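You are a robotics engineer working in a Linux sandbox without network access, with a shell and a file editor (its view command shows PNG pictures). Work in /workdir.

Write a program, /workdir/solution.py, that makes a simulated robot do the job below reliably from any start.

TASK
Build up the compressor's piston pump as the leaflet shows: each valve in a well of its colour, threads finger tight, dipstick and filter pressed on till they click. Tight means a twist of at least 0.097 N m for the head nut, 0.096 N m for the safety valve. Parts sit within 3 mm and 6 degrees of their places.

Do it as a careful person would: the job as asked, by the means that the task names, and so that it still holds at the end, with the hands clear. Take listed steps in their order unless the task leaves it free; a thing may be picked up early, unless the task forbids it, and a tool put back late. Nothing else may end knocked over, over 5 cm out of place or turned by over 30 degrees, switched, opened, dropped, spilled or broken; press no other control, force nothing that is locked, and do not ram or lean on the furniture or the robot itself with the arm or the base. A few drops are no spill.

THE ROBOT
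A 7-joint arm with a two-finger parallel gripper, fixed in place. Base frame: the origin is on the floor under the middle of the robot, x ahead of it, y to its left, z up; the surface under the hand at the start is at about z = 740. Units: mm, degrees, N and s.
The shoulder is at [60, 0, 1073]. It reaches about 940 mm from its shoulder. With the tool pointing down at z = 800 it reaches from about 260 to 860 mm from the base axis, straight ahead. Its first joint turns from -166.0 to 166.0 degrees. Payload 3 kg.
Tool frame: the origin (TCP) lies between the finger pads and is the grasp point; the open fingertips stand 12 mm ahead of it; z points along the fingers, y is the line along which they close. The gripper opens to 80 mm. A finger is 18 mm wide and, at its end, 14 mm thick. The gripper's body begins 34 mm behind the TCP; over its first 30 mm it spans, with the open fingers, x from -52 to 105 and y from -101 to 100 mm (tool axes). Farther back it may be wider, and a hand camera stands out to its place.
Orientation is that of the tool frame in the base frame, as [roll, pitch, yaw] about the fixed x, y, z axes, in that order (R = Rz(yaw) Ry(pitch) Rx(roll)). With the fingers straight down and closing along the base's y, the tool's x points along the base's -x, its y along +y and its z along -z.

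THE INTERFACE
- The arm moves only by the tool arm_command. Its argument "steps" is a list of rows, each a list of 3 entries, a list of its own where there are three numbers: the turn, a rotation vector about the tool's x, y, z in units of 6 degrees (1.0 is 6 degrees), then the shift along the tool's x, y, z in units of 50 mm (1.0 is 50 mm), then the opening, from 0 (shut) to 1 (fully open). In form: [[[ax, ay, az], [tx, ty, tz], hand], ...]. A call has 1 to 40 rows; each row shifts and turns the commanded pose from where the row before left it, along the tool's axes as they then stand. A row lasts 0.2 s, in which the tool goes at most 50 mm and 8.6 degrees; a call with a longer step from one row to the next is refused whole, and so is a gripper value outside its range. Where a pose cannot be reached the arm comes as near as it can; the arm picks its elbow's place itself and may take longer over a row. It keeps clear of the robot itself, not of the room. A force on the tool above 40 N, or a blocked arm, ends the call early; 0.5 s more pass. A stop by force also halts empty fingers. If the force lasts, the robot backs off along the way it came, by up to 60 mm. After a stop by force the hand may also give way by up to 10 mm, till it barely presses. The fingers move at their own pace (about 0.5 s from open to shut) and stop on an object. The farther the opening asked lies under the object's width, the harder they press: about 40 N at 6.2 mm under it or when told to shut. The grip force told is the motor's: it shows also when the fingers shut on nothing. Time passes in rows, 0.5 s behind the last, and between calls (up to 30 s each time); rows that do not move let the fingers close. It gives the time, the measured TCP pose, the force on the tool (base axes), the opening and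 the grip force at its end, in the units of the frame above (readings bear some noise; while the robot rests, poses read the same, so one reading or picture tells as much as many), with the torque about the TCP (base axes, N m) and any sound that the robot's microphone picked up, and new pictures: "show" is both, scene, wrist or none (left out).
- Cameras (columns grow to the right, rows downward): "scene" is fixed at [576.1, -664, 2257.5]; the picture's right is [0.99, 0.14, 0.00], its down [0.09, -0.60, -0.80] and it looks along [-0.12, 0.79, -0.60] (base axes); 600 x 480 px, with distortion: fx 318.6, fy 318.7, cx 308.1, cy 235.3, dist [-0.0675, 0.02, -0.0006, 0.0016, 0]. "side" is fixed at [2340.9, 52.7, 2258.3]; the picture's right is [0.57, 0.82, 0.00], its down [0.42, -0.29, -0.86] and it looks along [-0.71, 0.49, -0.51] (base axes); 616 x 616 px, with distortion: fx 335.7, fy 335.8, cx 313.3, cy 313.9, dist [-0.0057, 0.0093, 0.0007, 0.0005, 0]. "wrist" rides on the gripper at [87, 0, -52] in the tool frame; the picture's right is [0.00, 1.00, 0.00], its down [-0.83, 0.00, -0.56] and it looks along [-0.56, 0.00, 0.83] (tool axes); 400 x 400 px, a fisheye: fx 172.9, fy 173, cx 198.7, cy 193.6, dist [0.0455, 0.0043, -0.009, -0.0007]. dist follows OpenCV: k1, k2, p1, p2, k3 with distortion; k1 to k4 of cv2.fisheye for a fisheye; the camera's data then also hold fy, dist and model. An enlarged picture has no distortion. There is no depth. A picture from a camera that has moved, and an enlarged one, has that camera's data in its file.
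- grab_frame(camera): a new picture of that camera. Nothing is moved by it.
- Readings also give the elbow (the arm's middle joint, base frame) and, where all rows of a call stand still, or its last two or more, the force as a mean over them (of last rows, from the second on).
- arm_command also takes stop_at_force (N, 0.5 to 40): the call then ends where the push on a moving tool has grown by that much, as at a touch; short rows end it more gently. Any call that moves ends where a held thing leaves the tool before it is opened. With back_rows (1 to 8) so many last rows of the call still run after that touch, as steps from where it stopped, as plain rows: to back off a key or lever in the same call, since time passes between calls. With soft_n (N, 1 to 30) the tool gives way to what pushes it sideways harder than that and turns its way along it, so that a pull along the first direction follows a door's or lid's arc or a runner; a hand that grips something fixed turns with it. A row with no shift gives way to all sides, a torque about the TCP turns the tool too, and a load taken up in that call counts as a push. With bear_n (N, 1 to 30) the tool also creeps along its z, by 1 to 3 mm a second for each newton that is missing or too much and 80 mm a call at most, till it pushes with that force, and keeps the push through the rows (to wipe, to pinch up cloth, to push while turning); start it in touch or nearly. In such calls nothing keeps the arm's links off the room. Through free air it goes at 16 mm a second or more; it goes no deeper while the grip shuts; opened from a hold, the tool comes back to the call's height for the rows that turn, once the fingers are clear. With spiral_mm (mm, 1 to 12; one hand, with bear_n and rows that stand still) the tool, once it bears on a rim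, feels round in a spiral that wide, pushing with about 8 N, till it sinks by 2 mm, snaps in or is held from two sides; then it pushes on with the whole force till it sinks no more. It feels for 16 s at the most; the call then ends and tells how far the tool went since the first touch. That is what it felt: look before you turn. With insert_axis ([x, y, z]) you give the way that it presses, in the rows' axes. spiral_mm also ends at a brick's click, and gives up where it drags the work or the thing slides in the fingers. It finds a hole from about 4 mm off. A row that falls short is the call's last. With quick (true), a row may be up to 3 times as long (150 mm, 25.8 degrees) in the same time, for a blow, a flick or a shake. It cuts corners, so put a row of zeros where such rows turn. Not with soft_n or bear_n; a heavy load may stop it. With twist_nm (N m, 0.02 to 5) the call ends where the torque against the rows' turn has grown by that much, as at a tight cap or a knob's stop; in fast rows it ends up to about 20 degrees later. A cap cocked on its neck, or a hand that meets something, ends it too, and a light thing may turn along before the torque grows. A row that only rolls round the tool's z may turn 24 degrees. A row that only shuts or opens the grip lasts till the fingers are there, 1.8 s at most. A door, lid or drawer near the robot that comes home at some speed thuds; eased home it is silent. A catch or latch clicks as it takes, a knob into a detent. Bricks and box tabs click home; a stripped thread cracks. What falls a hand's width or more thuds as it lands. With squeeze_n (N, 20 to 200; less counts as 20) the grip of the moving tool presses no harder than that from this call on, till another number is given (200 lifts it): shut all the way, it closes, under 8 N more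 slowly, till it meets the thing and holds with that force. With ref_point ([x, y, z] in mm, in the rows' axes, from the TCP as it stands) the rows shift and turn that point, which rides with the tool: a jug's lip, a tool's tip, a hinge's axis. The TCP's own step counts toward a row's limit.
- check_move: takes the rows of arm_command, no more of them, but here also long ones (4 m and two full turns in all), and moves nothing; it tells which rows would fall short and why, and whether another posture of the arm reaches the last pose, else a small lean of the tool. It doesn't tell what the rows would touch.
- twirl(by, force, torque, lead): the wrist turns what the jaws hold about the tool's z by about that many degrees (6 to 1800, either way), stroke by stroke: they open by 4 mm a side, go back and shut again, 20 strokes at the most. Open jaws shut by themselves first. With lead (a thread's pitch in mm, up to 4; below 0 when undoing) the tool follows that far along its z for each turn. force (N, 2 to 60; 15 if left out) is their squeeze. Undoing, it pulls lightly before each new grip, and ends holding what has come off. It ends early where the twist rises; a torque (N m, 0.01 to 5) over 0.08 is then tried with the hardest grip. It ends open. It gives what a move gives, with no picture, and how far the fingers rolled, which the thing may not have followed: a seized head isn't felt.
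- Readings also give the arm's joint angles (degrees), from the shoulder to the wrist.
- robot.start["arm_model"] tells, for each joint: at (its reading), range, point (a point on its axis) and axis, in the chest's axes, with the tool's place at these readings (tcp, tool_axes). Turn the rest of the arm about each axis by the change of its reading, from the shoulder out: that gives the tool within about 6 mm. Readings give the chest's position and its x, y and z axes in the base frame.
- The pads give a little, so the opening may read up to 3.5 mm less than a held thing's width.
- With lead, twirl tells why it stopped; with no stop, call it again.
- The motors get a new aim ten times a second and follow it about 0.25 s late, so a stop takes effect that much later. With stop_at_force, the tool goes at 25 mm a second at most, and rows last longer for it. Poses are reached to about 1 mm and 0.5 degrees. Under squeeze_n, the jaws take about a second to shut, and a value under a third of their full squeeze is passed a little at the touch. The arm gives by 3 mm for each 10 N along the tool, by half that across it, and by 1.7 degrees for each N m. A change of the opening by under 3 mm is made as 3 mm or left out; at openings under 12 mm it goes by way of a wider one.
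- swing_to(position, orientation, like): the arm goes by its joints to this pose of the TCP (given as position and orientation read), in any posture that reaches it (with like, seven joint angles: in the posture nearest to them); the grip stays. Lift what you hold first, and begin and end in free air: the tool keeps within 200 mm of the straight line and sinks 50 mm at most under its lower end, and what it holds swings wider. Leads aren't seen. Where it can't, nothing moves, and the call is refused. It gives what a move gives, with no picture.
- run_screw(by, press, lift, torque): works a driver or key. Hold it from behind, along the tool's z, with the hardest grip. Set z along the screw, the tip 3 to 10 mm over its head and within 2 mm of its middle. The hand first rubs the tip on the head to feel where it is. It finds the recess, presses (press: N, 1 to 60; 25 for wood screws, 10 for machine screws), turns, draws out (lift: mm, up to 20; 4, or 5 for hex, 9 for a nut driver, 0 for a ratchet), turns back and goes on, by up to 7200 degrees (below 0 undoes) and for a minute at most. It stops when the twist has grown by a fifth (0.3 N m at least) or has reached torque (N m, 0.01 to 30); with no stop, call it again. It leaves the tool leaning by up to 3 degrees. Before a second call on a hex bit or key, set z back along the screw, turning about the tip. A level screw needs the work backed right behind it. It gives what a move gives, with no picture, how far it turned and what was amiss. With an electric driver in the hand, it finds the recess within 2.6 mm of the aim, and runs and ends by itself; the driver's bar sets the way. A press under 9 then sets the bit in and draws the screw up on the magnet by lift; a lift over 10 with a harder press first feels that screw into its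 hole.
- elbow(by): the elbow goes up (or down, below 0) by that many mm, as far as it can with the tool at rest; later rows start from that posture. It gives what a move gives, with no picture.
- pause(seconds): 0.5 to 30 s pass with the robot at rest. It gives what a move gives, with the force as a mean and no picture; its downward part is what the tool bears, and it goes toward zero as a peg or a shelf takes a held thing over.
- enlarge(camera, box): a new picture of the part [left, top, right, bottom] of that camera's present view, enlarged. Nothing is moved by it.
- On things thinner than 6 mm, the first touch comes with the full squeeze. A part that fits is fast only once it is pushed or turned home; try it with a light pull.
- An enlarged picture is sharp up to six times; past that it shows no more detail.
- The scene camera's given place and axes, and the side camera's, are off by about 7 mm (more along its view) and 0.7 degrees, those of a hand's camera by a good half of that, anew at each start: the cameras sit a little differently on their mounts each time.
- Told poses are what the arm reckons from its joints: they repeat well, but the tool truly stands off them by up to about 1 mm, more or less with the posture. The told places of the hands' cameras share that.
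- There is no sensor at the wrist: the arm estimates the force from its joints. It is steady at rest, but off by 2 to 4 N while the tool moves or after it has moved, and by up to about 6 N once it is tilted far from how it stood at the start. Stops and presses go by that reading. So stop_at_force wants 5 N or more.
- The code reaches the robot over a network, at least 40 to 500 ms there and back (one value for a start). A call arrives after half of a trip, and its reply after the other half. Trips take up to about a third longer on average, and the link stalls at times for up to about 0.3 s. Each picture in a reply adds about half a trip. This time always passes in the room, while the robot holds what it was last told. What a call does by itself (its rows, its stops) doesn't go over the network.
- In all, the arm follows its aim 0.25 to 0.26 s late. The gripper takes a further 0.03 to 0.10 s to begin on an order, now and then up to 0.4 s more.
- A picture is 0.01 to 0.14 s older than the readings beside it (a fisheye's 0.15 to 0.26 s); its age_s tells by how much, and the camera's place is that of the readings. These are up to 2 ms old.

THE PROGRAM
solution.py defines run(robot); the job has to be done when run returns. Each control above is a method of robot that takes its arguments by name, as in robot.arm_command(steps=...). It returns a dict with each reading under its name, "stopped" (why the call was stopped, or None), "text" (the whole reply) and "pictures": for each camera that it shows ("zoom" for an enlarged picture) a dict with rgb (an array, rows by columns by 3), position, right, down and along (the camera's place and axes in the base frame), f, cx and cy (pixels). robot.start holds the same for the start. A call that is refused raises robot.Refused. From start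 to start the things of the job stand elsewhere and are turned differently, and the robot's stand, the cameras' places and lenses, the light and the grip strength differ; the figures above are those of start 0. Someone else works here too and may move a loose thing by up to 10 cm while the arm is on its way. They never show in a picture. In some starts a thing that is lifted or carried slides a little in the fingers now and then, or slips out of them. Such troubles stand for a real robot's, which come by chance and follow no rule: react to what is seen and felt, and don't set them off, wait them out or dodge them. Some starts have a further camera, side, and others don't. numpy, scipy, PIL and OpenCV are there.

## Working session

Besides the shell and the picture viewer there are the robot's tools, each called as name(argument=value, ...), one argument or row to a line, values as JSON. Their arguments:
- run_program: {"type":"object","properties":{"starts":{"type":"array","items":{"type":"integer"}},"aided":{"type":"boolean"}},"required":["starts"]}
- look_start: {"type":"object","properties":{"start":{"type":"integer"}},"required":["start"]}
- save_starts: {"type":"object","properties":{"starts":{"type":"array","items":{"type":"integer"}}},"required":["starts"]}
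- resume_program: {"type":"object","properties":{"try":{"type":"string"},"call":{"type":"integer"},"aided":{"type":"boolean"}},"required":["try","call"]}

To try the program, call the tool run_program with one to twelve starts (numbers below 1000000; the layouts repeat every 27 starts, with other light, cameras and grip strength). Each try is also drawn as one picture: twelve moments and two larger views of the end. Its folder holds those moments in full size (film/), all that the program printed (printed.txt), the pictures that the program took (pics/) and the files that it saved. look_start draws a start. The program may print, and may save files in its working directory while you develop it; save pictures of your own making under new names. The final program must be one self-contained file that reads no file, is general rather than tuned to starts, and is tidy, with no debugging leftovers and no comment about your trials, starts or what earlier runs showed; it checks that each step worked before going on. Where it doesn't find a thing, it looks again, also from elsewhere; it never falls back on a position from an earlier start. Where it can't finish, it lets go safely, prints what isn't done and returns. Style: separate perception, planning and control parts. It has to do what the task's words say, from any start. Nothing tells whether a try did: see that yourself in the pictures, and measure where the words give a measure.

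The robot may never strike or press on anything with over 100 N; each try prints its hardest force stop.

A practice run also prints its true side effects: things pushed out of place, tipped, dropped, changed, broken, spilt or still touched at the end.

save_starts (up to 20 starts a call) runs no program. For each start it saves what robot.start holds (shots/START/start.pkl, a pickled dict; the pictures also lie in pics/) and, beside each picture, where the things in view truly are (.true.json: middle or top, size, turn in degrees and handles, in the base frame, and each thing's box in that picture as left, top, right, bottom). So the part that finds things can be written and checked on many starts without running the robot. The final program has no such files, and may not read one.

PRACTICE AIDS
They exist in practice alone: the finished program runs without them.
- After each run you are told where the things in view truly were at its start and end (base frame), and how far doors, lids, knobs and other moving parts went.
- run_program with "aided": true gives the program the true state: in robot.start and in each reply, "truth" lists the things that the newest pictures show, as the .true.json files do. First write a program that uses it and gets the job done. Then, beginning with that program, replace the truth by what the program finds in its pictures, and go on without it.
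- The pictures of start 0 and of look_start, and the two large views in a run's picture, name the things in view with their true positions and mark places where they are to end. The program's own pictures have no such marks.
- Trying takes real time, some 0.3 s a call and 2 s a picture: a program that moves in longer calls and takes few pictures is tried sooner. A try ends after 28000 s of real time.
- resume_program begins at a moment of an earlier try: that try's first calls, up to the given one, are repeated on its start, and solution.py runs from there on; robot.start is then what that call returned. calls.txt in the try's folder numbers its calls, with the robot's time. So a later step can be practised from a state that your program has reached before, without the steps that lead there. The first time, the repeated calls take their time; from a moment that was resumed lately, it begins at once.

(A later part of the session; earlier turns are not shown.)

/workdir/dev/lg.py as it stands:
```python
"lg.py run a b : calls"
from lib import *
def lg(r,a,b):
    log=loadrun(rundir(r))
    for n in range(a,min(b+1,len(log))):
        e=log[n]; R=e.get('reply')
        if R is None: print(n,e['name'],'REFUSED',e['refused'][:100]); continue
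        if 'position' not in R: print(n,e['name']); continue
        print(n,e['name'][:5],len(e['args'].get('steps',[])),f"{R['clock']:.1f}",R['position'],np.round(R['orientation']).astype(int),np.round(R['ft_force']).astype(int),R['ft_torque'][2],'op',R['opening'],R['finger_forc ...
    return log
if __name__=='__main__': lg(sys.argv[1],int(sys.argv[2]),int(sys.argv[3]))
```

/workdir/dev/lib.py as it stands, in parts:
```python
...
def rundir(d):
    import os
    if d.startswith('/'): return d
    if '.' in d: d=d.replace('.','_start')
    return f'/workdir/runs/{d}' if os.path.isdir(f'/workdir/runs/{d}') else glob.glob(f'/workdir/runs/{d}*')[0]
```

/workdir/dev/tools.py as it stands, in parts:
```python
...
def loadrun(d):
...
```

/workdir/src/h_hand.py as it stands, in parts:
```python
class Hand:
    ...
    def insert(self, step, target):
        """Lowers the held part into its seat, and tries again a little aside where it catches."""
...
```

```bash
cd /workdir && for s in 1 4; do echo == $s; grep -v "  held" runs/039_start$s/diag.txt | grep -v "seen" | cut -c1-200| head -120; done
```

```text
== 1
[19 22s]     pumpag ag=0.94 rev=0.75
[19 22s] pump True (array([494.59, 353.54, 852.16]), np.float64(-44.8)) mount [ 81.92   0.72 -43.36]
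[28 28s]   doubt filter base 0.79 0.10 [ 90. 346. 749.]
[29 28s]   doubt blue valve 0.79 0.27 [393. 554. 747.]
[30 28s]   doubt filter base 0.77 0.05 [ 59. 296. 749.]
[31 28s]   doubt filter base 0.76 0.09 [ 58. 411. 749.]
[32 28s]   doubt red valve 0.74 0.29 [402. 526. 747.]
[33 28s]   doubt filter cover 0.72 0.08 [ 28. 443. 754.]
[37 36s]   doubt cylinder head 0.77 0.22 [538. 666. 767.]
[38 36s]   doubt filter cover 0.76 0.04 [ 84. 855. 754.]
[39 36s]   doubt filter cover 0.76 0.12 [394. 537. 754.]
[40 36s]   doubt filter cover 0.74 0.04 [104. 873. 754.]
[41 36s]   doubt cylinder head 0.73 0.08 [ 266. 1048.  767.]
[42 36s]   doubt cylinder head 0.72 0.28 [423. 561. 767.]
[48 44s]   doubt filter cover 0.76 0.14 [452. 584. 754.]
[49 44s]   doubt filter cover 0.73 0.18 [403. 536. 754.]
[54 51s]   doubt filter cover 0.72 0.08 [151. 320. 754.]
[66 70s]   doubt cylinder head 0.76 0.18 [1161.   64.  767.]
[67 70s]   doubt cylinder head 0.73 0.11 [1182.  131.  767.]
[70 74s] searched; lacks [] cpu 17
[70 74s] moving blue valve r 832 lean 18 [0. 0. 8.] roll 0 skew 0 rake 0 floor 1.5 cpu 6
[78 100s]     took ag 0.83 off [0.8 1.9 0. ] op 18.2
[78 100s]     way (29, [27, 33, 33, 33, 33, 33, 33, 32, 32, 32]) cpu 0.6
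[79 109s]     carried; q [-8.4, 46.4, 3.0, 100.5, 28.6, 19.8, -63.0]
[83 115s]     set down [751. -73. 740.] tilt 0
[83 115s] moving head nut r 671 lean 6 [0. 0. 6.] roll 0 skew -15 rake 0 floor 1.5 cpu 3
[92 134s]     took ag 0.86 off [ 2.6 -1.4  0. ] op 12.5
[92 134s]     way (41, [26, 43, 71, 70, 67, 32, 31, 39, 39, 39, 39, 39, 39, 39]) cpu 0.8
[93 137s]    !! carry Lost('it slipped out of the fingers')
[94 138s]    lost at [659. 344. 810.] pump frame [123. 109. -42.]
[100 148s]   doubt head nut 0.63 0.40 [723. 137. 745.]
[107 163s]   stray head nut 0.72 [642.  359.4 746.4] tilt 1 ('true', [643.0, 359.0, 745.0], 0)
[107 163s] searched; lacks [] cpu 3
[107 163s] moving head nut r 478 lean 12 [0. 0. 6.] roll 0 skew -30 rake 0 floor 1.5 cpu 8
[111 181s]    !! take Trouble('it has to be taken another way')
[111 181s] COPPER GASKET direct r 431 lean 0 [0. 0. 7.] roll 0 skew 0 rake 0 floor -6.0 cpu 0
[120 196s]     took ag 0.92 off [-1.8  0.9  0. ] op 55.9
[120 196s]     way (39, [32, 43, 43, 38, 30, 30, 68, 126, 184, 184, 184, 184, 184]) cpu 0.6
[121 200s]    !! carry Lost('it slipped out of the fingers')
[122 202s]    lost at [303. 272. 769.] pump frame [ -78. -193.  -83.]
[135 224s]   stray copper gasket 0.95 [275.8 301.1 741.5] tilt 0 ('true', [276.0, 301.0, 741.0], 0)
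[135 224s] searched; lacks [] cpu 4
[135 224s] COPPER GASKET direct r 370 lean 0 [0. 0. 7.] roll 0 skew 0 rake 0 floor 0.0 cpu 0
[144 242s]    !! take Lost('it slipped out of the fingers')
[145 243s]    lost at [276. 301. 764.] pump frame [-118. -191.  -88.]
[158 265s]   stray copper gasket 0.95 [272.3 297.7 741.8] tilt 0 ('true', [273.0, 298.0, 741.0], 0)
[158 265s] searched; lacks [] cpu 4
[158 265s] COPPER GASKET direct r 366 lean 0 [0. 0. 7.] roll 0 skew 0 rake 0 floor 0.0 cpu 0
[162 273s]    !! take Missing('it is not where it was')
[162 273s]    lost at [272. 298. 742.] pump frame [-118. -196. -110.]
[175 295s]   stray copper gasket 0.95 [307.4 241.3 741. ] tilt 0 ('true', [307.0, 241.0, 741.0], 0)
[175 295s] searched; lacks [] cpu 4
[175 295s] COPPER GASKET direct r 346 lean 0 [0. 0. 7.] roll 0 skew 0 rake 0 floor 0.0 cpu 0
[183 314s]    !! take Lost('it slipped out of the fingers')
[184 315s]    lost at [307. 242. 741.] pump frame [ -55. -212. -111.]
[197 337s]   stray copper gasket 0.94 [304.9 238.  741.3] tilt 1 ('true', [305.0, 238.0, 741.0], 0)
[197 337s] searched; lacks [] cpu 4
[197 337s] COPPER GASKET direct r 341 lean 0 [0. 0. 7.] roll 0 skew 0 rake 0 floor 0.0 cpu 0
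[205 356s]    !! take Lost('it slipped out of the fingers')
[206 357s]    lost at [305. 238. 741.] pump frame [ -53. -216. -111.]
[219 379s]   stray copper gasket 0.91 [299.3 231.6 741.2] tilt 0 ('true', [299.0, 232.0, 741.0], 0)
[219 379s] searched; lacks [] cpu 4
[219 379s] COPPER GASKET direct r 333 lean 0 [0. 0. 7.] roll 0 skew 0 rake 0 floor 0.0 cpu 0
[227 398s]    !! take Lost('it slipped out of the fingers')
[228 399s]    lost at [299. 232. 741.] pump frame [ -53. -224. -111.]
[265 456s]   doubt copper gasket 0.63 0.15 [2299. -981.  755.]
[266 456s]   doubt copper gasket 0.63 0.14 [2374. -985.  741.]
[266 456s]   stray copper gasket 0.14 [2339.9 -963.9  740.9] tilt 0 ('true', [290.0, 221.0, 741.0], 0)
[267 456s]   doubt copper gasket 0.62 0.16 [1618. -364.  755.]
[268 456s]   doubt copper gasket 0.62 0.12 [1431. -165.  755.]
[268 456s]   stray copper gasket 0.12 [1448.1 -168.8  740.9] tilt 0 ('true', [290.0, 221.0, 741.0], 0)
[269 456s]   doubt copper gasket 0.62 0.16 [1532. -139.  741.]
[270 456s]   doubt copper gasket 0.61 0.11 [1458. -213.  741.]
[270 456s]   stray copper gasket 0.11 [1450.1 -166.1  740.9] tilt 0 ('true', [290.0, 221.0, 741.0], 0)
[302 511s] searched; lacks ['copper gasket'] cpu 25
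[325 548s]   doubt copper gasket 0.63 0.15 [1636. -378.  755.]
[326 548s]   doubt copper gasket 0.63 0.18 [1592. -346.  755.]
[327 548s]   doubt copper gasket 0.62 0.18 [1757. -432.  741.]
[328 548s]   doubt copper gasket 0.62 0.18 [1646. -372.  741.]
[329 548s]   doubt copper gasket 0.62 0.12 [2296. -982.  755.]
[329 548s]   stray copper gasket 0.12 [2324.2 -958.8  740.9] tilt 0 ('true', [290.0, 221.0, 741.0], 0)
[330 548s]   doubt copper gasket 0.62 0.15 [ 2374. -1028.   741.]
[330 548s]   stray copper gasket 0.15 [2284.  -986.   740.9] tilt 0 ('true', [290.0, 221.0, 741.0], 0)
[362 604s] searched; lacks ['copper gasket'] cpu 20
[362 604s]    !! fit Unfinished('no copper gasket was found')
== 4
[19 20s]     pumpag ag=0.07 rev=0.07
[19 20s] pump False None mount [ 88.01   0.25 -53.03]
[33 40s]     pumpag ag=0.1 rev=0.09
[33 40s] pump False None mount [ 88.01   0.25 -53.03]
[52 63s]     pumpag ag=0.06 rev=0.06
[52 63s] pump False None mount [ 87.99   0.24 -53.05]
[66 82s]     pumpag ag=0.05 rev=0.03
[66 82s] pump False None mount [ 87.99   0.24 -53.05]
[85 106s]     pumpag ag=0.03 rev=0.03
[85 106s] pump False None mount [ 88.02   0.25 -53.05]
[99 126s]     pumpag ag=0.03 rev=0.02
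[99 126s] pump False None mount [ 88.02   0.25 -53.05]
[118 151s]     pumpag ag=0.94 rev=0.74
[118 151s] pump True (array([495.47, 494.87, 851.81]), np.float64(-45.0)) mount [ 87.47   0.15 -53.75]
[124 154s]   doubt red valve 0.87 0.25 [328. 415. 747.]
[125 154s]   doubt red valve 0.87 0.30 [300. 445. 747.]
[127 154s]   doubt red valve 0.83 0.27 [337. 406. 747.]
[128 154s]   doubt filter base 0.81 0.10 [ 90. 441. 749.]
[129 154s]   doubt red valve 0.79 0.26 [289. 456. 747.]
[130 154s]   doubt blue valve 0.76 0.25 [280. 426. 747.]
[132 154s]   doubt filter base 0.76 0.10 [116. 494. 749.]
[133 154s]   doubt filter base 0.75 0.08 [103. 500. 749.]
[134 154s]   doubt filter cover 0.75 0.13 [381. 548. 754.]
[136 154s]   doubt filter cover 0.73 0.14 [286. 445. 754.]
[140 164s]   doubt red valve 0.81 0.32 [ 436. 2145.  747.]
[141 164s]   doubt red valve 0.81 0.28 [ 440. 2159.  747.]
[142 164s]   doubt filter base 0.81 0.07 [ -28. 1171.  749.]
[143 164s]   doubt red valve 0.80 0.30 [ 407. 2170.  747.]
[144 164s]   doubt red valve 0.80 0.25 [ 482. 2194.  747.]
[145 164s]   doubt filter base 0.78 0.07 [ -12. 1190.  749.]
[146 164s]   doubt filter base 0.78 0.10 [  13. 1214.  749.]
[147 164s]   doubt filter cover 0.76 0.05 [ 26. 922. 754.]
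[148 164s]   doubt cylinder head 0.76 0.12 [ 213. 1122.  767.]
[149 164s]   doubt cylinder head 0.74 0.11 [ 276. 1188.  767.]
[150 164s]   doubt filter cover 0.74 0.09 [ 336. 2141.  754.]
[151 164s]   doubt cylinder head 0.74 0.21 [634. 854. 767.]
[152 164s]   doubt filter cover 0.73 0.22 [ 326. 2160.  754.]
[161 176s]   doubt cylinder head 0.80 0.20 [306. 419. 767.]
[162 176s]   doubt filter base 0.79 0.08 [192. 308. 749.]
[163 176s]   doubt filter base 0.76 0.05 [151. 267. 749.]
[164 176s]   doubt filter base 0.75 0.04 [179. 252. 749.]
[165 176s]   doubt filter cover 0.72 0.12 [288. 444. 754.]
[172 182s]   doubt filter base 0.87 0.35 [691. 429. 749.]
[173 182s]   doubt filter base 0.80 0.09 [307. 196. 749.]
[174 182s]   doubt filter base 0.77 0.05 [272. 151. 749.]
[175 182s]   doubt filter cover 0.74 0.15 [338. 393. 754.]
[176 182s]   doubt filter cover 0.73 0.12 [286. 442. 754.]
[183 192s]   doubt filter cover 0.75 0.03 [938.  32. 754.]
[186 195s] searched; lacks [] cpu 22
[186 195s] moving head nut r 843 lean 18 [0. 0. 6.] roll 0 skew -15 rake 0 floor 1.5 cpu 3
[194 218s]     took ag 0.63 off [ 1.5 -0.6  0. ] op 13.3
[194 218s]     way (32, [27, 52, 52, 50, 45, 45, 47, 49, 41, 33, 33]) cpu 9.1
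[195 235s]     carried; q [58.3, 51.7, 28.3, 100.8, -27.1, 19.9, -20.9]
[199 241s]     set down [ 96. 694. 740.] tilt 2
[199 241s] moving head nut r 570 lean 12 [0. 0. 6.] roll 0 skew -15 rake 0 floor 1.5 cpu 2
[208 256s]     took ag 0.57 off [ 1.4 -0.5  0. ] op 13.3
[208 256s]     way (21, [26, 32, 32, 43, 53, 53, 32]) cpu 0.5
[209 263s]     carried; q [-4.5, 32.0, 26.4, 134.1, -9.9, 12.9, -62.5]
[213 269s]     set down [523. 236. 740.] tilt 0
[213 269s] COPPER GASKET direct r 581 lean 0 [0. 0. 7.] roll 0 skew 0 rake 0 floor -6.0 cpu 0
[222 284s]     took ag 0.93 off [-0.5 -0.1  0. ] op 55.9
[222 284s]     way (27, [32, 45, 45, 45, 53, 136, 189, 189, 184]) cpu 0.6
[223 292s]     carried; q [48.6, 28.0, 0.0, 101.6, -0.1, 50.0, -86.4]
[230 302s]     in at [-0.8  0.1  7.7  0.2  0.3 -0.2]
[233 306s]     inspect off=[-0.48 -0.59 -0.13  0.19] agreement=0.95
[233 306s] DIPSTICK direct r 792 lean 90 [ 0.  0. 22.] roll 0 skew 0 rake 0 floor 1.5 cpu 0
[242 322s]     took ag 0.67 off [-0.   0.  -0.1] op 12.9
[242 322s]     way (30, [25, 65, 143, 176, 189, 254, 207, 207, 207, 207]) cpu 5.2
[243 336s]     carried; q [-5.2, 61.6, 38.6, 78.5, 47.8, 91.8, 54.6]
[250 349s]     in at [-0.2 -0.1  0.7  0.2 -0.3  0.3]
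[258 356s]     press clicked=1.0 depth=12.0
[261 360s]     inspect off=[-0.98  0.28  0.31  0.59] agreement=0.73
[261 360s] VALVE PLATE direct r 484 lean 0 [ 0.  0. 14.] roll 0 skew 0 rake 0 floor 1.5 cpu 0
[270 375s]     took ag 0.77 off [1.  0.3 0. ] op 55.9
[270 375s]     way (39, [25, 32, 32, 31, 31, 31, 38, 97, 97, 153, 190, 190, 190]) cpu 0.7
[271 384s]    !! carry Lost('it slipped out of the fingers')
[272 386s]    lost at [458. 456. 931.] pump frame [  1. -55.  79.]
[277 393s]   doubt valve plate 0.57 0.20 [499. 511. 861.]
[278 393s]   doubt valve plate 0.56 0.16 [476. 474. 861.]
[279 393s]   doubt valve plate 0.55 0.16 [459. 474. 861.]
[280 393s]   doubt valve plate 0.59 0.13 [503. 496. 906.]
[280 393s]   stray valve plate 0.13 [493.9 479.5 905.6] tilt 180 ('true', [437.0, 408.0, 748.0], 4)
[287 408s]   stray valve plate 0.11 [508.3 455.8 845.8] tilt 16 ('true', [437.0, 408.0, 748.0], 4)
[295 423s]   stray valve plate 0.27 [489.9 489.4 853.5] tilt 177 ('true', [437.0, 408.0, 748.0], 4)
[303 438s]   stray valve plate 0.26 [491.4 489.4 855. ] tilt 178 ('true', [437.0, 408.0, 748.0], 4)
[307 443s]   doubt valve plate 0.57 0.22 [499. 511. 861.]
[308 443s]   doubt valve plate 0.56 0.15 [531. 451. 861.]
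[309 443s]   doubt valve plate 0.56 0.11 [465. 440. 861.]
[309 443s]   stray valve plate 0.11 [445.2 427.2 861.3] tilt 180 ('true', [437.0, 408.0, 748.0], 4)
[310 443s]   doubt valve plate 0.58 0.15 [498. 493. 906.]
[311 443s]   doubt valve plate 0.58 0.15 [474. 468. 906.]
[311 443s]   stray valve plate 0.15 [487.  465.2 905.6] tilt 180 ('true', [437.0, 408.0, 748.0], 4)
[318 460s]   stray valve plate 0.10 [515.7 450.1 847.5] tilt 13 ('true', [437.0, 408.0, 748.0], 4)
[326 474s]   stray valve plate 0.11 [555.6 562.2 911.3] tilt 172 ('true', [437.0, 408.0, 748.0], 4)
[334 489s]   stray valve plate 0.22 [491.9 491.9 853.5] tilt 175 ('true', [437.0, 408.0, 748.0], 4)
[339 497s]   doubt valve plate 0.72 0.12 [452. 147. 745.]
[339 497s]   stray valve plate 0.12 [472.1 132.3 744.8] tilt 180 ('true', [437.0, 408.0, 748.0], 4)
[340 497s]   doubt valve plate 0.72 0.15 [170. 430. 745.]
[341 497s]   doubt valve plate 0.65 0.12 [435. 166. 745.]
[341 497s]   stray valve plate 0.12 [468.6 128.6 744.8] tilt 180 ('true', [437.0, 408.0, 748.0], 4)
[348 514s]   stray valve plate 0.78 [437.9 407.9 748.4] tilt 4 ('true', [437.0, 408.0, 748.0], 4)
[348 514s] searched; lacks [] cpu 33
[348 514s] moving valve plate r 556 lean 48 [-52.   0.   8.] roll 4 skew 0 rake 0 floor 4.0 cpu 28
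[348 514s] VALVE PLATE MOVE r 556 lean 48 [-52.   0.   8.] roll 4 skew 0 rake 0 floor 4.0 cpu 28
[355 556s]    !! take Missing('the fingers did not get it')
[356 559s]    lost at [393. 434. 765.] pump frame [ -29. -116.  -87.]
[362 565s]   doubt valve plate 0.71 0.11 [430. 164. 745.]
[362 565s]   stray valve plate 0.11 [447.9 148.2 744.8] tilt 180 ('true', [443.0, 419.0, 748.0], 6)
[363 565s]   doubt valve plate 0.70 0.11 [153. 444. 745.]
[363 565s]   stray valve plate 0.11 [156.7 439.7 744.8] tilt 180 ('true', [443.0, 419.0, 748.0], 6)
[370 581s]   stray valve plate 0.75 [444.  418.4 748.1] tilt 6 ('true', [443.0, 419.0, 748.0], 6)
[370 581s] searched; lacks [] cpu 7
[370 581s] moving valve plate r 568 None cpu 31
[370 581s]    !! choose Missing('the hand cannot get at it')
[370 581s]    lost at [444. 418. 748.] pump frame [  18.  -90. -104.]
[375 616s]   doubt valve plate 0.72 0.12 [459. 139. 745.]
[375 616s]   stray valve plate 0.12 [475.4 127.6 744.8] tilt 180 ('true', [443.0, 419.0, 748.0], 6)
[376 616s]   doubt valve plate 0.71 0.15 [184. 412. 745.]
[383 632s]   stray valve plate 0.75 [443.8 418.4 748.5] tilt 6 ('true', [443.0, 419.0, 748.0], 6)
[383 632s] searched; lacks [] cpu 7
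```

```bash
cd /workdir && python dev/lg.py 039.1 135 146 | cut -c1-200; python dev/lg.py 039.1 176 185 | cut -c1-200;  python dev/lg.py 039.1 200 206 | cut -c1-200; grep -l -i "flat\|bare" dev/x*.py; head -c 1500 dev/x12.py; python - <<'EOF'
import sys; sys.path.insert(0,'dev')
from lib import *
log=loadrun(rundir('039.0')); print(log[377]['reply']['text'])
log=loadrun(rundir('039.1')); print(log[144]['reply']['text']); print(log[183]['reply']['text'])
EOF
```

```text
135 enlarge
136 arm_c 8 227.8 [274.9, 299.2, 1034.8] [-180    0    0] [ 0 -2 -1] -0.04 op 79.8 0.1  
137 swing 0 229.7 [275.9, 301.4, 1034.7] [180   0 -46] [ 0 -1 -1] -0.11 op 79.8 0.1  
138 arm_c 9 232.2 [275.9, 300.2, 800.9] [180   0 -45] [ 0 -2  0] 0.03 op 66.9 0.0  
139 enlarge
140 arm_c 3 233.8 [276.4, 301.4, 780.4] [180   0 -45] [ 0  0 -2] -0.03 op 66.9 0.1  
141 arm_c 9 236.2 [276.4, 301.5, 755.0] [180   0 -45] [ 0 -1  0] -0.02 op 66.9 0.0  
142 arm_c 17 239.0 [276.3, 301.5, 752.4] [180   0 -45] [-1 -3 -2] 0.05 op 66.9 0.0  stopped in row 11: the force on the tool changed b
143 arm_c 3 240.8 [276.5, 301.3, 752.6] [180  -1 -45] [-2 -1  1] 0.0 op 55.9 19.5  
144 arm_c 4 241.7 [276.3, 301.3, 764.1] [180  -1 -45] [ 0 -1  0] -0.15 op 38.0 0.1  stopped in row 3: the held thing left the tool; th
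145 arm_c 3 243.2 [276.2, 301.1, 763.9] [180  -1 -45] [ 0 -1  0] -0.18 op 61.9 0.1  
146 arm_c 10 245.8 [276.7, 300.8, 1034.9] [180  -1 -45] [ 0 -2 -1] -0.08 op 61.9 0.0  
176 arm_c 8 299.5 [306.2, 240.1, 1034.7] [-180    0  180] [-1 -2 -2] -0.06 op 79.8 0.1  
177 swing 0 303.5 [307.1, 241.8, 1034.8] [180   0 -44] [ 1 -2 -2] 0.07 op 79.8 0.1  
178 arm_c 9 306.0 [307.3, 240.8, 800.5] [180   0 -44] [ 1 -2 -1] -0.07 op 66.9 0.1  
179 enlarge
180 arm_c 3 307.6 [306.5, 240.7, 779.9] [180   0 -44] [0 0 0] 0.06 op 66.9 0.0  
181 arm_c 9 310.1 [306.7, 241.2, 755.1] [180   0 -44] [-1 -2  0] -0.01 op 66.9 0.0  
182 arm_c 17 312.1 [306.7, 241.2, 752.4] [180   0 -44] [ 1 -1  1] -0.01 op 66.9 0.0  stopped in row 7: the force on the tool changed by
183 arm_c 3 313.5 [306.7, 241.4, 754.0] [180   0 -44] [ 2 -2  0] -0.1 op 32.3 0.0  stopped in row 2: the held thing left the tool; th
184 arm_c 3 314.9 [306.5, 241.1, 753.2] [179   0 -44] [-1 -2 -1] -0.08 op 62.3 0.1  
185 arm_c 10 317.6 [307.3, 241.2, 1034.4] [179   0 -44] [ 0 -2  0] -0.02 op 62.3 0.1  
200 arm_c 9 347.7 [303.6, 238.0, 800.0] [179   0 -44] [ 0 -2  0] 0.11 op 66.9 0.1  
201 enlarge
202 arm_c 3 349.4 [305.1, 239.0, 780.6] [180   0 -44] [0 1 0] 0.03 op 66.9 0.1  
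203 arm_c 9 351.8 [304.9, 238.6, 756.2] [179   0 -44] [-1 -2 -1] -0.01 op 66.9 0.1  
204 arm_c 17 354.3 [304.8, 238.8, 752.9] [180   0 -44] [ 0 -2  0] 0.03 op 66.9 0.1  stopped in row 9: the force on the tool changed by
205 arm_c 3 355.8 [305.0, 238.8, 753.8] [179   0 -43] [-2 -4  6] -0.08 op 31.9 0.1  stopped in row 1: the held thing left the tool; th
206 arm_c 3 357.2 [305.2, 238.9, 753.5] [179   0 -43] [ 0 -2  0] -0.16 op 61.9 0.0  
dev/x13.py
dev/x14.py
dev/xbase.py
def run(robot):
    x=Res(robot,LAYERS+[(SAFETY_VALVE,(24,0,44)),(FILTER_BASE,(-17,0,55))]); a=x.arm
    def tz(n): return [(t['centre'],t['tilt']) for t in TAP.last_truth if t['name']==n]
    print('--- dipstick')
    t=x.truth('pump dipstick'); c=np.array(t['centre']); a.opening_aim=34
    a.travel(Pose(c+Z*70,fingers_down(bearing(c-SHOULDER)))); p=x.eye.look(c+np.array([[40,40,0],[-40,-40,0],[40,-40,0],[-40,40,0]]))
    def lying(h): return Pose([*c[:2],751.],turn(h*Z)@turn(-95*Y))   # h: heading of the tip
    pose,ag=max((locate(Body(DIPSTICK,lying(h)),[p],(2,5,5,10,4,0)) for h in range(0,360,20)),key=lambda f:f[1]); print(pose.p,pose.R[:,2],ag)
    d=unit(-pose.R[:,2]*(1,1,0)); h=bearing(d); print('tip heading',h)
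    grip=pose@np.array([0,0,22.]); R=fingers_down(h+180); R=turn(-45*np.cross(Z,d))@R; print(R[:,2],R[:,0])
    g=Pose([*grip[:2],756.5],R); b=bearing(c-SHOULDER); sw(x,from_polar([b,520,1080,0,0,0]),[b,10,0,100,0,70,0]); a.travel(from_polar([b,520,1080,170,0,0])); sw(x,Pose(g.p+Z*200,R),[b,-20,0,150,0,10,-180]); a.move(g.shifted(Z*40),rest=2); p=x.look(Body(DIPSTICK,pose),'hover'); pose,ag=locate(Body(DIPSTICK,pose),[p],(1,3,3,4,3,0)); print(pose.p,pose.R[:,2],ag,a.reply['joint angles'])
    a.follow([g],step=3,rest=2,stop_at_force=8); rd(a,'down'); p=x.look(Body(DIPSTICK,pose),'at'); held=p.tool.inverse()@pose; print(held.p,held.R[:,2])
    a.set_opening(0,200); rd(a,'shut'); a.move(a.aim.shifted(Z*40),step=10,rest=2)
    def inhand(held):
        p=x.look(Bclock: 615.2
position: [450.9, 371.7, 913.8]
orientation: [179.8, -0.2, 118.8]
ft_force: [-6.3, -0.2, -0.1]
ft_torque: [-0.12, -0.32, -0.13]
opening: 12.4
finger_force: 39.9
joint angles: [-32.9, 83.1, 93.3, 122.7, -82.5, 88.8, -209.0]
elbow: [368.0, -101.2, 1116.0]
out of reach, approached as far as the arm can: row 6 (row 6: joint 7 at its end (1 is at the shoulder); short by 0.0 mm and 7.0 degrees)
joints allow a turn about the tool's z of: [360.0, 0.0]
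chest position: [-0.4, -0.0, 1072.9]
chest axes: [[1.0, -0.0001, 0.0001], [0.0001, 1.0, 0.0], [-0.0001, 0.0, 1.0]]
clock: 241.7
position: [276.3, 301.3, 764.1]
orientation: [179.8, -0.8, -45.2]
ft_force: [-0.2, -1.3, -0.5]
ft_torque: [-0.03, 0.03, -0.15]
opening: 38.0
finger_force: 0.1
joint angles: [54.6, 17.8, -1.1, 158.2, -5.3, 4.3, -76.0]
elbow: [162.8, 142.0, 1348.9]
joints allow a turn about the tool's z of: [250.0, -180.0]
chest position: [0.1, -0.1, 1073.0]
chest axes: [[1.0, 0.0, 0.0], [0.0, 1.0, 0.0], [0.0, 0.0, 1.0]]
stopped in row 3: the held thing left the tool; the commanded pose is now the measured one
clock: 313.5
position: [306.7, 241.4, 754.0]
orientation: [179.5, 0.1, -44.2]
ft_force: [2.0, -1.8, -0.5]
mean force: [0.2, -1.42, 1.88]
ft_torque: [0.11, 0.23, -0.1]
opening: 32.3
finger_force: 0.0
joint angles: [44.2, 18.6, 0.3, 161.8, 0.8, 0.2, -92.1]
elbow: [188.1, 125.1, 1345.9]
joints allow a turn about the tool's z of: [260.0, -170.0]
chest position: [0.1, -0.1, 1073.0]
chest axes: [[1.0, 0.0, 0.0], [0.0, 1.0, 0.0], [0.0, 0.0, 1.0]]
stopped in row 2: the held thing left the tool; the commanded pose is now the measured one
```

```bash
cd /workdir && for i in 5 6 7 8 9 10 11 13 14; do echo "--- x$i"; head -c 700 dev/x$i.py; echo; done; grep -n "thin" src_old3/*.py | head
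```

```text
--- x5
def run(robot):
    x=Res(robot,LAYERS); a=x.arm; seat=Pose([56,-19,39])
    a.move(a.aim.shifted(Z*40))
    print('--- nut 2')
    held,g=x.round_pick('head nut',NUT,(357,497),13.5,(50,230),13,40,period=60,spread=(3,3,1.5,0,0,8))
    seat=Pose([51,19,39])
    x.place(NUT,held,g,seat,10,stop=3,step=.6,force=6,spread=(3,.5,6,1,5,1))
    for by in (60,90,120,150,180,240,1800,1800):
        r=robot.twirl(by=by,lead=1.25,torque=0.15); said(x,r,by)
        x.look(Body(NUT,x.pump@seat.shifted(Z*4)),'nut twirled',2); tr('head nut')
        if r['stopped']: break
    for tq in (.15,.15,.2,.3,.5,1,2):
        r=robot.twirl(by=60,lead=1.25,torque=tq); said(x,r,tq)
        x.look(Body(NUT,x.pump@seat.s
--- x6
def run(robot):
    x=Res(robot,LAYERS); a=x.arm; seat=Pose([51,19,39]); a.opening_aim=0
    here=x.pump.inverse()@a.pose; az=bearing(-here.R[:,0]); print(here.p,az)
    def at(z,d): return x.pump@Pose([51,19,z],fingers_down(az+d))
    z=here.p[2]-.5; lo=-30; d=0
    for k in range(48):
        z-=1.25*(d-lo)/360
        t0=a.reply['clock']; T0=a.reply['ft_torque'][2]
        st=a.follow([at(z,lo)],degrees=20 if k<25 else 8,rest=0,twist_nm=.1,squeeze_n=20); r=a.reply
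        q=x.pump.inverse()@a.pose
        print(k,TAP.n,'%.1f'%(r['clock']-t0),q.p,'az %.1f'%wrap(bearing(-q.R[:,0])-az),'F',a.force,'T',T0,r['ft_torque'][2],'op',a.opening,r['finger_force'],(st or '')[:60],r.get('sounds',''),en
--- x7
def extra(r): return {k:v for k,v in r.items() if k not in ('text','clock','position','orientation','ft_force','mean force','ft_torque','opening','finger_force','joint angles','elbow','chest position','chest axes','truth','pictures','stopped') and 'allow' not in k} or ''
def run(robot):
    x=Res(robot,LAYERS); a=x.arm; seat=Pose([51,19,39]); a.opening_aim=0
    here=x.pump.inverse()@a.pose; az=-132
    def at(z,d): return x.pump@Pose([51.3,18.8,z],fingers_down(az+d))
    z=55.8; lo=-30; d=0
    for k in range(19):
        z-=1.25*(d-lo)/360
        t0=a.reply['clock']; T0=a.reply['ft_torque'][2]
        st=a.follow([at(z,lo)],degrees=20,rest=2,squeeze_n=20); r=a.reply
        q=x.pump.inver
--- x8
def run(robot):
    x=Res(robot,LAYERS); a=x.arm; seat=Pose([51,19,39]); az=-132
    def at(d): return x.pump@Pose([51.3,18.8,52.5],fingers_down(az+d))
    def nut(): x.look(Body(NUT,x.pump@seat),'nut',2); return [(t['centre'][2],t['yaw']) for t in TAP.last_truth if t['name']=='head nut' and t['centre'][2]>800]
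    for sq in (0,20,200,200,0):
        a.set_opening(18.5); a.follow([at(33)],degrees=20,rest=2); a.follow([at(30)],rest=2); 
        if sq: a.set_opening(0,sq)
        T=[];O=[];S=[]
        for d in np.arange(28,-31,-2.):
            a.follow([at(d)]); T.append(a.reply['ft_torque'][2]); O.append(a.opening); S.append(a.reply.get('sounds') or '')
        print(sq,a.reply['finger_forc
--- x9
def run(robot):
    x=Res(robot,LAYERS); a=x.arm; seat=Pose([56,-19,39]); a.opening_aim=18.5
    a.move(a.aim.shifted(Z*45),rest=1)
    az=-54   # nut yaw 21 -> pump 66
    def at(d,z=52.5): return x.pump@Pose([56,-19,z],fingers_down(az+d))
    def nut(): x.look(Body(NUT,x.pump@seat),'nut',2); return [(t['centre'][2],t['yaw']) for t in TAP.last_truth if t['name']=='head nut' and t['centre'][2]>800]
    az=66+60
    a.move(at(0,97),rest=1); a.move(at(0,70),rest=1); a.follow([at(0)],step=3,rest=2,stop_at_force=8); print(nut())
    for sq,d in ((20,5),(20,10),(20,15),(20,20),(20,25),(200,5),(200,10),(200,15),(200,20),(200,25),(200,30),(200,20),(200,20),(200,20),(200,20)):
        yaw=[t['yaw'] 
--- x10
def run(robot):
    x=Res(robot,LAYERS); a=x.arm; a.opening_aim=18.5
    a.move(a.aim.shifted(Z*60),rest=1)
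    print('--- safety valve')
    held,g=x.round_pick('safety valve',SAFETY_VALVE,(149,754),24,(120,180,240),17,40,period=60,spread=(3,3,1.5,0,0,8),foot=771)
    seat=Pose([24,0,42.2])
    x.place(SAFETY_VALVE,held,g,seat,10,stop=3,step=.6,force=6,spread=(3,.5,6,1,5,1))
    def sv(): x.look(Body(SAFETY_VALVE,x.pump@seat.shifted(Z*4)),'sv',1.3); return [(t['centre'][2],t['yaw']) for t in TAP.last_truth if t['name']=='safety valve']
    print(sv()); here=x.pump.inverse()@a.pose; az=bearing(-here.R[:,0]); z=here.p[2]-.5; d=0
    def at(z,d): return x.pump@Pose([*here.p[:2],z],fingers_down
--- x11
def run(robot):
    x=Res(robot,LAYERS+[(SAFETY_VALVE,(24,0,44)),(FILTER_BASE,(-17,0,55))]); a=x.arm
    def tz(n): return [(t['centre'],t['tilt']) for t in TAP.last_truth if t['name']==n]
    x.look(x.fixed[-1],'base',1.2)
    print('--- element')
    held,g=x.round_pick('pleated element',ELEMENT,(679,162),22,(0,180),36,20)
    seat=Pose([-17,0,59.3])
    held=x.place(ELEMENT,held,g,seat,14,stop=-1,step=.8,force=6,spread=(3,.5,6,1,5,0))
    x.release(ELEMENT,seat,46,spread=(1.5,1.5,4,1,1,0)); print(tz('pleated element'))
    print('--- cover')
    held,g=x.round_pick('filter cover',COVER,(501,216),20,(0,180),50,40)
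    held=x.place(COVER,held,g,seat,22,stop=-1,step=.8,force=6,spread=(3,.5,6
--- x13

def run(robot):
    J=setup(robot); sc,arm,eye,pl,hand,rng=J.scene,J.arm,J.eye,J.planner,J.hand,J.rng
    for x,y in Scout.ROUND_THE_PUMP:
        if J.scout.overlook(sc.pump.pose@(x,y,0)) is not None: tag('survey')
    steps={s.kind:s for s in J.steps}
    def views(kind,at,known):
        "wide picture, then close ones at the true place"
        p=J.scout.overlook(at)
        T=[t for t in TAP.last_truth if t['name']==NK[kind] and all(np.linalg.norm((o.pose.p-t['centre'])[:2])>6 for o in known)]
        t=min(T,key=lambda t:np.linalg.norm(np.subtract(t['centre'],at)[:2]),default=None)
        tag('wide',kind=kind.name,t=t)
        if t is None or t['centre'][2]<700: return None
        c=
--- x14

def run(robot):
    J=setup(robot); sc,arm,eye,pl,hand,rng=J.scene,J.arm,J.eye,J.planner,J.hand,J.rng
    steps={s.kind:s for s in J.steps}
    def views(kind,at,known):
        "wide picture, then close ones at the true place"
        p=J.scout.overlook(at)
        T=[t for t in TAP.last_truth if t['name']==NK[kind] and all(np.linalg.norm((o.pose.p-t['centre'])[:2])>6 for o in known)]
        t=min(T,key=lambda t:np.linalg.norm(np.subtract(t['centre'],at)[:2]),default=None)
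        tag('wide',kind=kind.name,t=t,scene=[(o.kind.name,o.pose.p,o.pose.R) for o in sc.loose],pump=(sc.pump.pose.p,sc.pump.pose.R))
        if t is None or t['centre'][2]<700: return None
        c=np.array(t['centre'
src_old3/b_shapes.py:4:# Shapes: the room that things take and the edges that they show
src_old3/c_q_kinds.py:48:    """A sort of thing: its shape, and how it looks and lies when it is on the bench.
src_old3/c_q_kinds.py:51:    pose are given in a level frame on the bench. The thing is the same after a turn by period.
src_old3/c_q_kinds.py:65:        """How far a resting thing may be from a guess that is good to this reach and yaw."""
src_old3/d_perception.py:72:        """How well the edges match, to within a slack in mm, after each of these nudges."""
src_old3/d_perception.py:114:    The numbers are expected within about the spread of zero; a spread of zero fixes one.
src_old3/d_perception.py:167:    """Like refine, for a body that may be anywhere within the spread."""
src_old3/d_spot.py:40:        """Where things of this kind show on a bench at this level: scores and poses."""
src_old3/d_z_scene.py:8:        """Fits the thing's edges where it rests. Returns its pose and their agreement."""
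src_old3/d_z_scene.py:28:        return [thing for thing in self.loose if thing.kind is kind]
```

```bash
cd /workdir && cat dev/x13.py | tail -n +16; echo; grep -h -i "flat" runs/03[4-8]*/printed.txt | head -40; grep -i -n "flat\|bare" dev/x14.py dev/xbase.py
```

```text
        for az in bearing(c-SHOULDER)+np.array([0,100,-70,50,160]):
            for h in (70,130,190):
                R=fingers_down(az); tool=Pose(c+h*Z+(h*.68-52)*heading(az),R)
                if pl.rate(tool,80,least=8): arm.travel(tool); eye.look(box,12); tag('close',kind=kind.name,t=t); n+=1; break
            if n==2: break
        return t
    def pinch(part,t):
        pose=Pose.level((*t['centre'][:2],740),t['yaw'])
        for lean,press in ((0,0),(0,6),(20,3),(35,3)):
            g=grasps(0,56,(lean,),azimuths=(0,180),floors=(0,))
            r,tool=best_of((pl.rate(g_.at(pose,sc.level+3),67,part),g_.at(pose,sc.level+3)) for g_ in g)
            if tool is None: continue
            arm.opening_aim=67; arm.travel(tool.shifted(20*Z)); arm.move(tool,step=4)
            arm.follow([tool.shifted(-8*Z)],step=.5,stop_at_force=5,rest=1); z0=arm.pose.p[2]
            arm.follow([arm.aim.shifted(-press*.3*Z)],rest=2); f=arm.force.copy()
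            arm.set_opening(0,20); w=arm.opening; eye.look(pose@dots((-70,70),(-35,35),0)); tag('pinch')
            try: arm.move(arm.aim.shifted(15*Z),step=3)
            except Trouble as e: diag(e)
            eye.look(pose@dots((-70,70),(-35,35),0)); t=truth_of(part.kind,pose.p) or t
            diag('pinch',lean,press,'touch at',round(z0-(tool.p[2]-3),1),'F',f,'w',w,arm.opening,tshort(t))
            if arm.opening>50: arm.follow([arm.aim.shifted(-13*Z)],step=3,rest=1)
            arm.set_opening(67); arm.move(arm.aim.shifted(30*Z)); eye.look(pose@dots((-70,70),(-35,35),0)); t=truth_of(part.kind,pose.p) or t
            pose=Pose.level((*t['centre'][:2],740),t['yaw'])
        return t
    def drag(part,t,top):
        for opening,force in ((70,6),(70,14)):
            pose=Pose.level((*t['centre'][:2],740),t['yaw'])
            r,tool=best_of((pl.rate(tool,opening,part),tool) for a in(90,-90) for tool in[Pose(pose.p+(top+14)*Z,fingers_down(pose.yaw+a))])
            if tool is None: return t
            r,d=best_of((sc.room(Body(part.shape,pose.shifted(d)).corners(),50,part)*(pl.rate(tool.shifted(d),opening,part) or 0),d) for a in range(0,360,30) for d in[40*heading(a)])
            arm.opening_aim=opening; arm.travel(tool.shifted(20*Z)); arm.move(tool,step=4)
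            arm.follow([tool.shifted(-8*Z)],step=.5,stop_at_force=5,rest=1)
            st=arm.follow([Pose(arm.aim.p+d,turn(15*Z)@arm.aim.R)],step=4,rest=2,bear_n=force); arm.aim=arm.pose; f=arm.force.copy()
            arm.move(arm.aim.shifted(30*Z)); eye.look(pose@dots((-70,70),(-35,35),0)); t2=truth_of(part.kind,pose.p) or t
            diag('drag',part.kind.name,force,'wanted',d[:2].round(),15,'got',np.subtract(t2['centre'],t['centre']),t2['yaw']-t['yaw'],'F',f,st); t=t2
        return t
    parts=[p for p in sc.loose if p.kind in steps]; order=[COPPER_KIND,PLATE_KIND]
    parts.sort(key=lambda p:order.index(p.kind) if p.kind in order else 2+rng.random())
    nuts=0
    for part in parts:
        step=steps[part.kind]; nuts+=part.kind is NUT_KIND
        if part.kind is NUT_KIND and nuts>3: continue
        try:
            plan=None
            for g in sorted(step.fitting,key=lambda g:g.cost)[:40]:
                r,src=pl.taking(part,g)
                if r: plan=Plan(g,src,src); break
            if not plan: continue
            flat=part.kind in order; places=pl.bare_places(part)
            if not places: continue
            place=max(places[:200],key=lambda q:sc.room(Body(part.shape,q).corners(),70,part)+(0 if flat else 40*rng.random())-abs(radius_of(q.p)-580)/10)
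            if not flat and rng.random()<.3: place=sc.pump.pose@Pose((rng.uniform(-120,120),rng.choice([-1,1])*rng.uniform(55,75),-112))
            hand.take(part,plan,step.squeeze); h=8 if flat else rng.uniform(60,140)+70*(np.linalg.norm((place.p-sc.pump.pose.p)[:2])<180)
            if flat:
                r,tool=best_of((pl.rate(tool,67,part),tool) for q in alike(place,180) for tool in[q.shifted(h*Z)@hand.held.inverse()])
            else:
                lean=rng.choice([0,25,50,75,90]) if part.kind not in(MINT_KIND,HEAD_KIND) else rng.choice([0,15,30])
                r,tool=best_of((pl.rate(tool,80,part,15),tool) for a in range(0,360,45) for tool in[Pose((*place.p[:2],740+h+30),fingers_down(a)@turn(lean*Y))])
            if tool is None: hand.set_down(part.pose); continue
            arm.travel(tool); arm.sounds=''; arm.set_opening(75); hand.part=None; known=[o for o in sc.of_kind(part.kind) if o is not part]; sc.loose.remove(part)
            t=views(part.kind,tool.p,known)
            diag('DROP',part.kind.name,'h %.0f'%h,'lean',0 if flat else lean,t and ('off %.0f'%np.linalg.norm((t['centre']-tool.p)[:2]),'z',t['centre'][2],'tilt',t['tilt']),arm.sounds[:30])
            if t and flat and t['tilt']<2:
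                if part.kind is COPPER_KIND: t=pinch(part,t)
                t=drag(part,t,1.5 if part.kind is COPPER_KIND else 10)
            if t:
                c=t['centre']; sh=Shape([block(*t['size'][:2],0,2*(c[2]-740))]) if max(t['size'])>100 else Shape([post(max(t['size'])/2+2,0,2*(c[2]-740)+2)])
                sc.loose.append(Thing(sh,Pose.level((*c[:2],740),t['yaw']),Kind('x',sh,[]))); known=None
                if part.kind.count>1: sc.loose[-1].kind=part.kind
        except (Trouble,robot.Refused) as e:
            diag('trouble',part.kind.name,e)
            try: arm.set_opening(80); hand.part=None; arm.rise()
            except Trouble: return

dev/x14.py:33:            flat=part.kind.period==360; places=pl.bare_places(part)
dev/x14.py:36:            near=rng.random()<(.6 if flat else .25)
dev/x14.py:37:            if near: place=sc.pump.pose@Pose.level((rng.uniform(-120,120),rng.choice([-1,1])*rng.uniform(40,70)*(1.3 if flat else 1),-112),rng.uniform(-30,30))
dev/x14.py:39:            lean=0 if flat or near else rng.choice([0,60,90,90]) if part.kind in first[:3] else rng.choice([0,0,30,60])
dev/x14.py:40:            azs=[place.yaw,place.yaw+180] if flat else range(0,360,45)
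dev/xbase.py:15:    sc.is_bare=lambda pts:(lambda q:((abs(q[...,0])<540)&(q[...,1]>-190)&(q[...,1]<200)).all(1))(sc.pump.pose.inverse()@pts)
```

```bash
cd /workdir && grep -h "pinch\|drag" runs/03[4-8]*/diag.txt | cut -c1-200 | head -70; grep -l pinch runs/*/diag.txt
```

```text
[67 119s] pinch 20 3 touch at 0.1 F [ 0.  -0.3  1.1] w 55.5 39.5 ([333.0, 615.0, 741.0], 30.0, 0)
[80 140s] pinch 35 3 touch at 0.2 F [-0.6 -1.   1.2] w 55.3 55.3 ([334.0, 614.0, 755.0], 30.0, 0)
[92 162s] drag copper gasket 6 wanted [35. 20.] 15 got [21. 10.  0.] 10.0 F [-1.  -0.5  5.1] None
[100 179s] drag copper gasket 14 wanted [-35. -20.] 15 got [-27. -15.   0.] 12.0 F [ 3.3  3.7 15.8] None
[133 245s] drag valve plate 6 wanted [-20.  35.] 15 got [0. 0. 0.] 0.0 F [-2.4  0.2  5.6] stopped in row 2: the force on the tool passed its limit at 40 N (the readings are from after the stop); the c
[141 260s] drag valve plate 14 wanted [-20.  35.] 15 got [-17.  28.   0.] 11.0 F [-0.3 -1.8 13.3] None
[67 114s] pinch 0 0 touch at 0.9 F [-1.   1.2  0.1] w 0.0 0.0 ([665.0, 139.0, 741.0], -89.0, 0)
[80 134s] pinch 0 6 touch at -0.6 F [-2.3  0.4  5.8] w 55.8 55.8 ([665.0, 139.0, 754.0], -89.0, 0)
[94 155s] pinch 20 3 touch at -0.3 F [-0.5  0.6  2.7] w 55.5 55.5 ([665.0, 138.0, 755.0], -89.0, 0)
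[108 177s] pinch 35 3 touch at -0.5 F [2.  2.  1.3] w 55.5 55.5 ([665.0, 138.0, 755.0], -89.0, 0)
[120 199s] drag copper gasket 6 wanted [ -0. -40.] 15 got [  0. -22.   0.] 8.0 F [-2.1  3.1  6.8] None
[128 215s] drag copper gasket 14 wanted [ -0. -40.] 15 got [  0. -23.   0.] 9.0 F [ 0.6  4.5 12.8] None
[161 282s] drag valve plate 6 wanted [40.  0.] 15 got [22. -4.  0.] 4.0 F [-3.1  1.4  7.3] None
[169 295s] drag valve plate 14 wanted [-20.  35.] 15 got [0. 0. 0.] 0.0 F [-1.3  1.7  2.8] stopped in row 3: the force on the tool passed its limit at 40 N (the readings are from after the stop); the 
[67 113s] pinch 0 0 touch at 0.2 F [-1.  -0.1  0.2] w 55.7 41.0 ([589.0, 269.0, 741.0], 121.0, 0)
[80 133s] pinch 0 6 touch at 0.3 F [-2.6 -0.9  3.8] w 55.7 55.7 ([588.0, 269.0, 754.0], 121.0, 0)
[94 155s] pinch 20 3 touch at 0.3 F [-3.  -1.5  2.8] w 55.4 55.4 ([588.0, 269.0, 755.0], 121.0, 1)
[108 179s] pinch 35 3 touch at 0.2 F [-2.5  1.   3.4] w 55.2 55.2 ([589.0, 269.0, 755.0], 121.0, 0)
[120 200s] drag copper gasket 6 wanted [35. 20.] 15 got [25. 13.  0.] 9.0 F [ 0.7 -0.4  5.1] None
[128 216s] drag copper gasket 14 wanted [-35. -20.] 15 got [-28. -17.   0.] 12.0 F [ 0.8  2.4 13.5] None
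[161 283s] drag valve plate 6 wanted [40.  0.] 15 got [25. -5.  0.] 9.0 F [-1.9  2.2  4.7] None
[169 299s] drag valve plate 14 wanted [35. 20.] 15 got [34. 17.  0.] 14.0 F [-5.4 -3.6 14. ] None
[67 115s] pinch 0 0 touch at 0.1 F [-0.8 -1.4  0. ] w 55.6 55.6 ([734.0, -33.0, 755.0], 0.0, 0)
[81 136s] pinch 0 6 touch at 0.5 F [-0.1 -0.7  2.9] w 55.6 55.6 ([733.0, -34.0, 754.0], 0.0, 0)
[95 158s] pinch 20 3 touch at 0.2 F [1.2 0.4 1.9] w 55.6 55.6 ([733.0, -32.0, 754.0], 0.0, 0)
[109 180s] pinch 35 3 touch at 0.2 F [ 1.5 -0.3  1.3] w 55.6 55.6 ([733.0, -32.0, 755.0], 0.0, 0)
[121 202s] drag copper gasket 6 wanted [ 0. 40.] 15 got [ 2. 26.  0.] 10.0 F [ 0.  -3.4  6.3] None
[129 216s] drag copper gasket 14 wanted [40.  0.] 15 got [31. -3.  0.] 12.0 F [-3.3 -1.6 12.1] None
[162 281s] drag valve plate 6 wanted [ 0. 40.] 15 got [ 4. 27.  0.] 8.0 F [-0.8 -2.3  5.4] None
[170 300s] drag valve plate 14 wanted [35. 20.] 15 got [34. 21.  0.] 14.0 F [-5.4 -4.4 14.4] None
[67 111s] pinch 0 0 touch at 0.0 F [-0.2  0.4 -1.6] w 55.6 55.6 ([470.0, 238.0, 756.0], -120.0, 0)
[81 133s] pinch 0 6 touch at 0.3 F [-2.3 -0.5  8.4] w 55.6 55.6 ([470.0, 238.0, 754.0], -120.0, 0)
[95 154s] pinch 20 3 touch at -0.1 F [-0.4  1.   2.6] w 55.2 55.2 ([471.0, 238.0, 754.0], -120.0, 0)
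[109 176s] pinch 35 3 touch at 0.0 F [-0.7 -0.2  2. ] w 55.6 55.6 ([472.0, 238.0, 755.0], -120.0, 0)
[121 197s] drag copper gasket 6 wanted [-35.  20.] 15 got [-20.  15.   0.] 10.0 F [ 1.8 -0.9  5.9] None
[129 212s] drag copper gasket 14 wanted [ 35. -20.] 15 got [ 32. -16.   0.] 13.0 F [-3.7  1.8 13.8] None
[67 115s] pinch 0 0 touch at 0.3 F [-0.8  0.7  1.7] w 55.6 55.6 ([27.0, 648.0, 755.0], 120.0, 0)
[81 139s] pinch 0 6 touch at 1.5 F [ 0.7 -1.8  6.1] w 0.0 0.0 ([3.0, 719.0, 741.0], 122.0, 0)
[94 160s] pinch 20 3 touch at -0.2 F [1.6 0.1 7.2] w 55.4 55.4 ([3.0, 719.0, 755.0], 122.0, 0)
[106 183s] drag copper gasket 6 wanted [-40.   0.] 15 got [-11.   2.   0.] 4.0 F [ 5.8 -0.1  5.4] None
[114 199s] drag copper gasket 14 wanted [-40.   0.] 15 got [-28.   1.   0.] 10.0 F [ 4.5  1.1 13. ] None
[147 268s] drag valve plate 6 wanted [ -0. -40.] 15 got [ -1. -12.   0.] 4.0 F [0.3 0.8 7.5] None
[155 284s] drag valve plate 14 wanted [ -0. -40.] 15 got [ -4. -28.   0.] 9.0 F [ 3.3  5.7 14.6] None
[67 119s] pinch 0 0 touch at 0.2 F [ 0.2  0.2 -0.1] w 55.8 55.8 ([253.0, 595.0, 755.0], 150.0, 0)
[81 140s] pinch 0 6 touch at 0.2 F [ 0.4 -2.1  4.5] w 55.8 39.4 ([253.0, 595.0, 741.0], 150.0, 0)
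[94 161s] pinch 20 3 touch at 0.4 F [-1.1 -1.1  2.6] w 55.5 55.5 ([253.0, 594.0, 755.0], 150.0, 0)
[108 183s] pinch 35 3 touch at 0.2 F [-0.6 -1.5  1.3] w 55.5 55.5 ([253.0, 593.0, 754.0], 150.0, 0)
[120 206s] drag copper gasket 6 wanted [20. 35.] 15 got [11. 15.  0.] 7.0 F [-2.5 -2.8  6.1] None
[128 221s] drag copper gasket 14 wanted [-20. -35.] 15 got [-16. -27.   0.] 12.0 F [ 1.8  5.5 12.9] None
[65 111s] pinch 0 0 touch at 0.3 F [-1.4 -1.1  1.5] w 55.7 55.7 ([711.0, 173.0, 756.0], 60.0, 0)
[79 134s] pinch 0 6 touch at 0.3 F [ 0.2 -1.6  3.7] w 55.7 55.7 ([712.0, 173.0, 754.0], 60.0, 0)
[93 158s] pinch 20 3 touch at 0.2 F [ 0.4 -0.8  0.7] w 55.2 55.2 ([713.0, 172.0, 754.0], 60.0, 0)
[107 181s] pinch 35 3 touch at -0.0 F [ 1.5 -1.2  1.6] w 55.4 55.4 ([713.0, 171.0, 755.0], 60.0, 0)
[119 206s] drag copper gasket 6 wanted [ -0. -40.] 15 got [  0. -25.   0.] 10.0 F [-3.  -0.8  6.6] None
[127 222s] drag copper gasket 14 wanted [ -0. -40.] 15 got [  1. -33.   0.] 12.0 F [-1.2  0.2 15.5] None
runs/037_start108/diag.txt
runs/037_start116/diag.txt
runs/037_start29/diag.txt
runs/037_start42/diag.txt
runs/037_start66/diag.txt
runs/037_start72/diag.txt
runs/037_start86/diag.txt
runs/037_start94/diag.txt
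```

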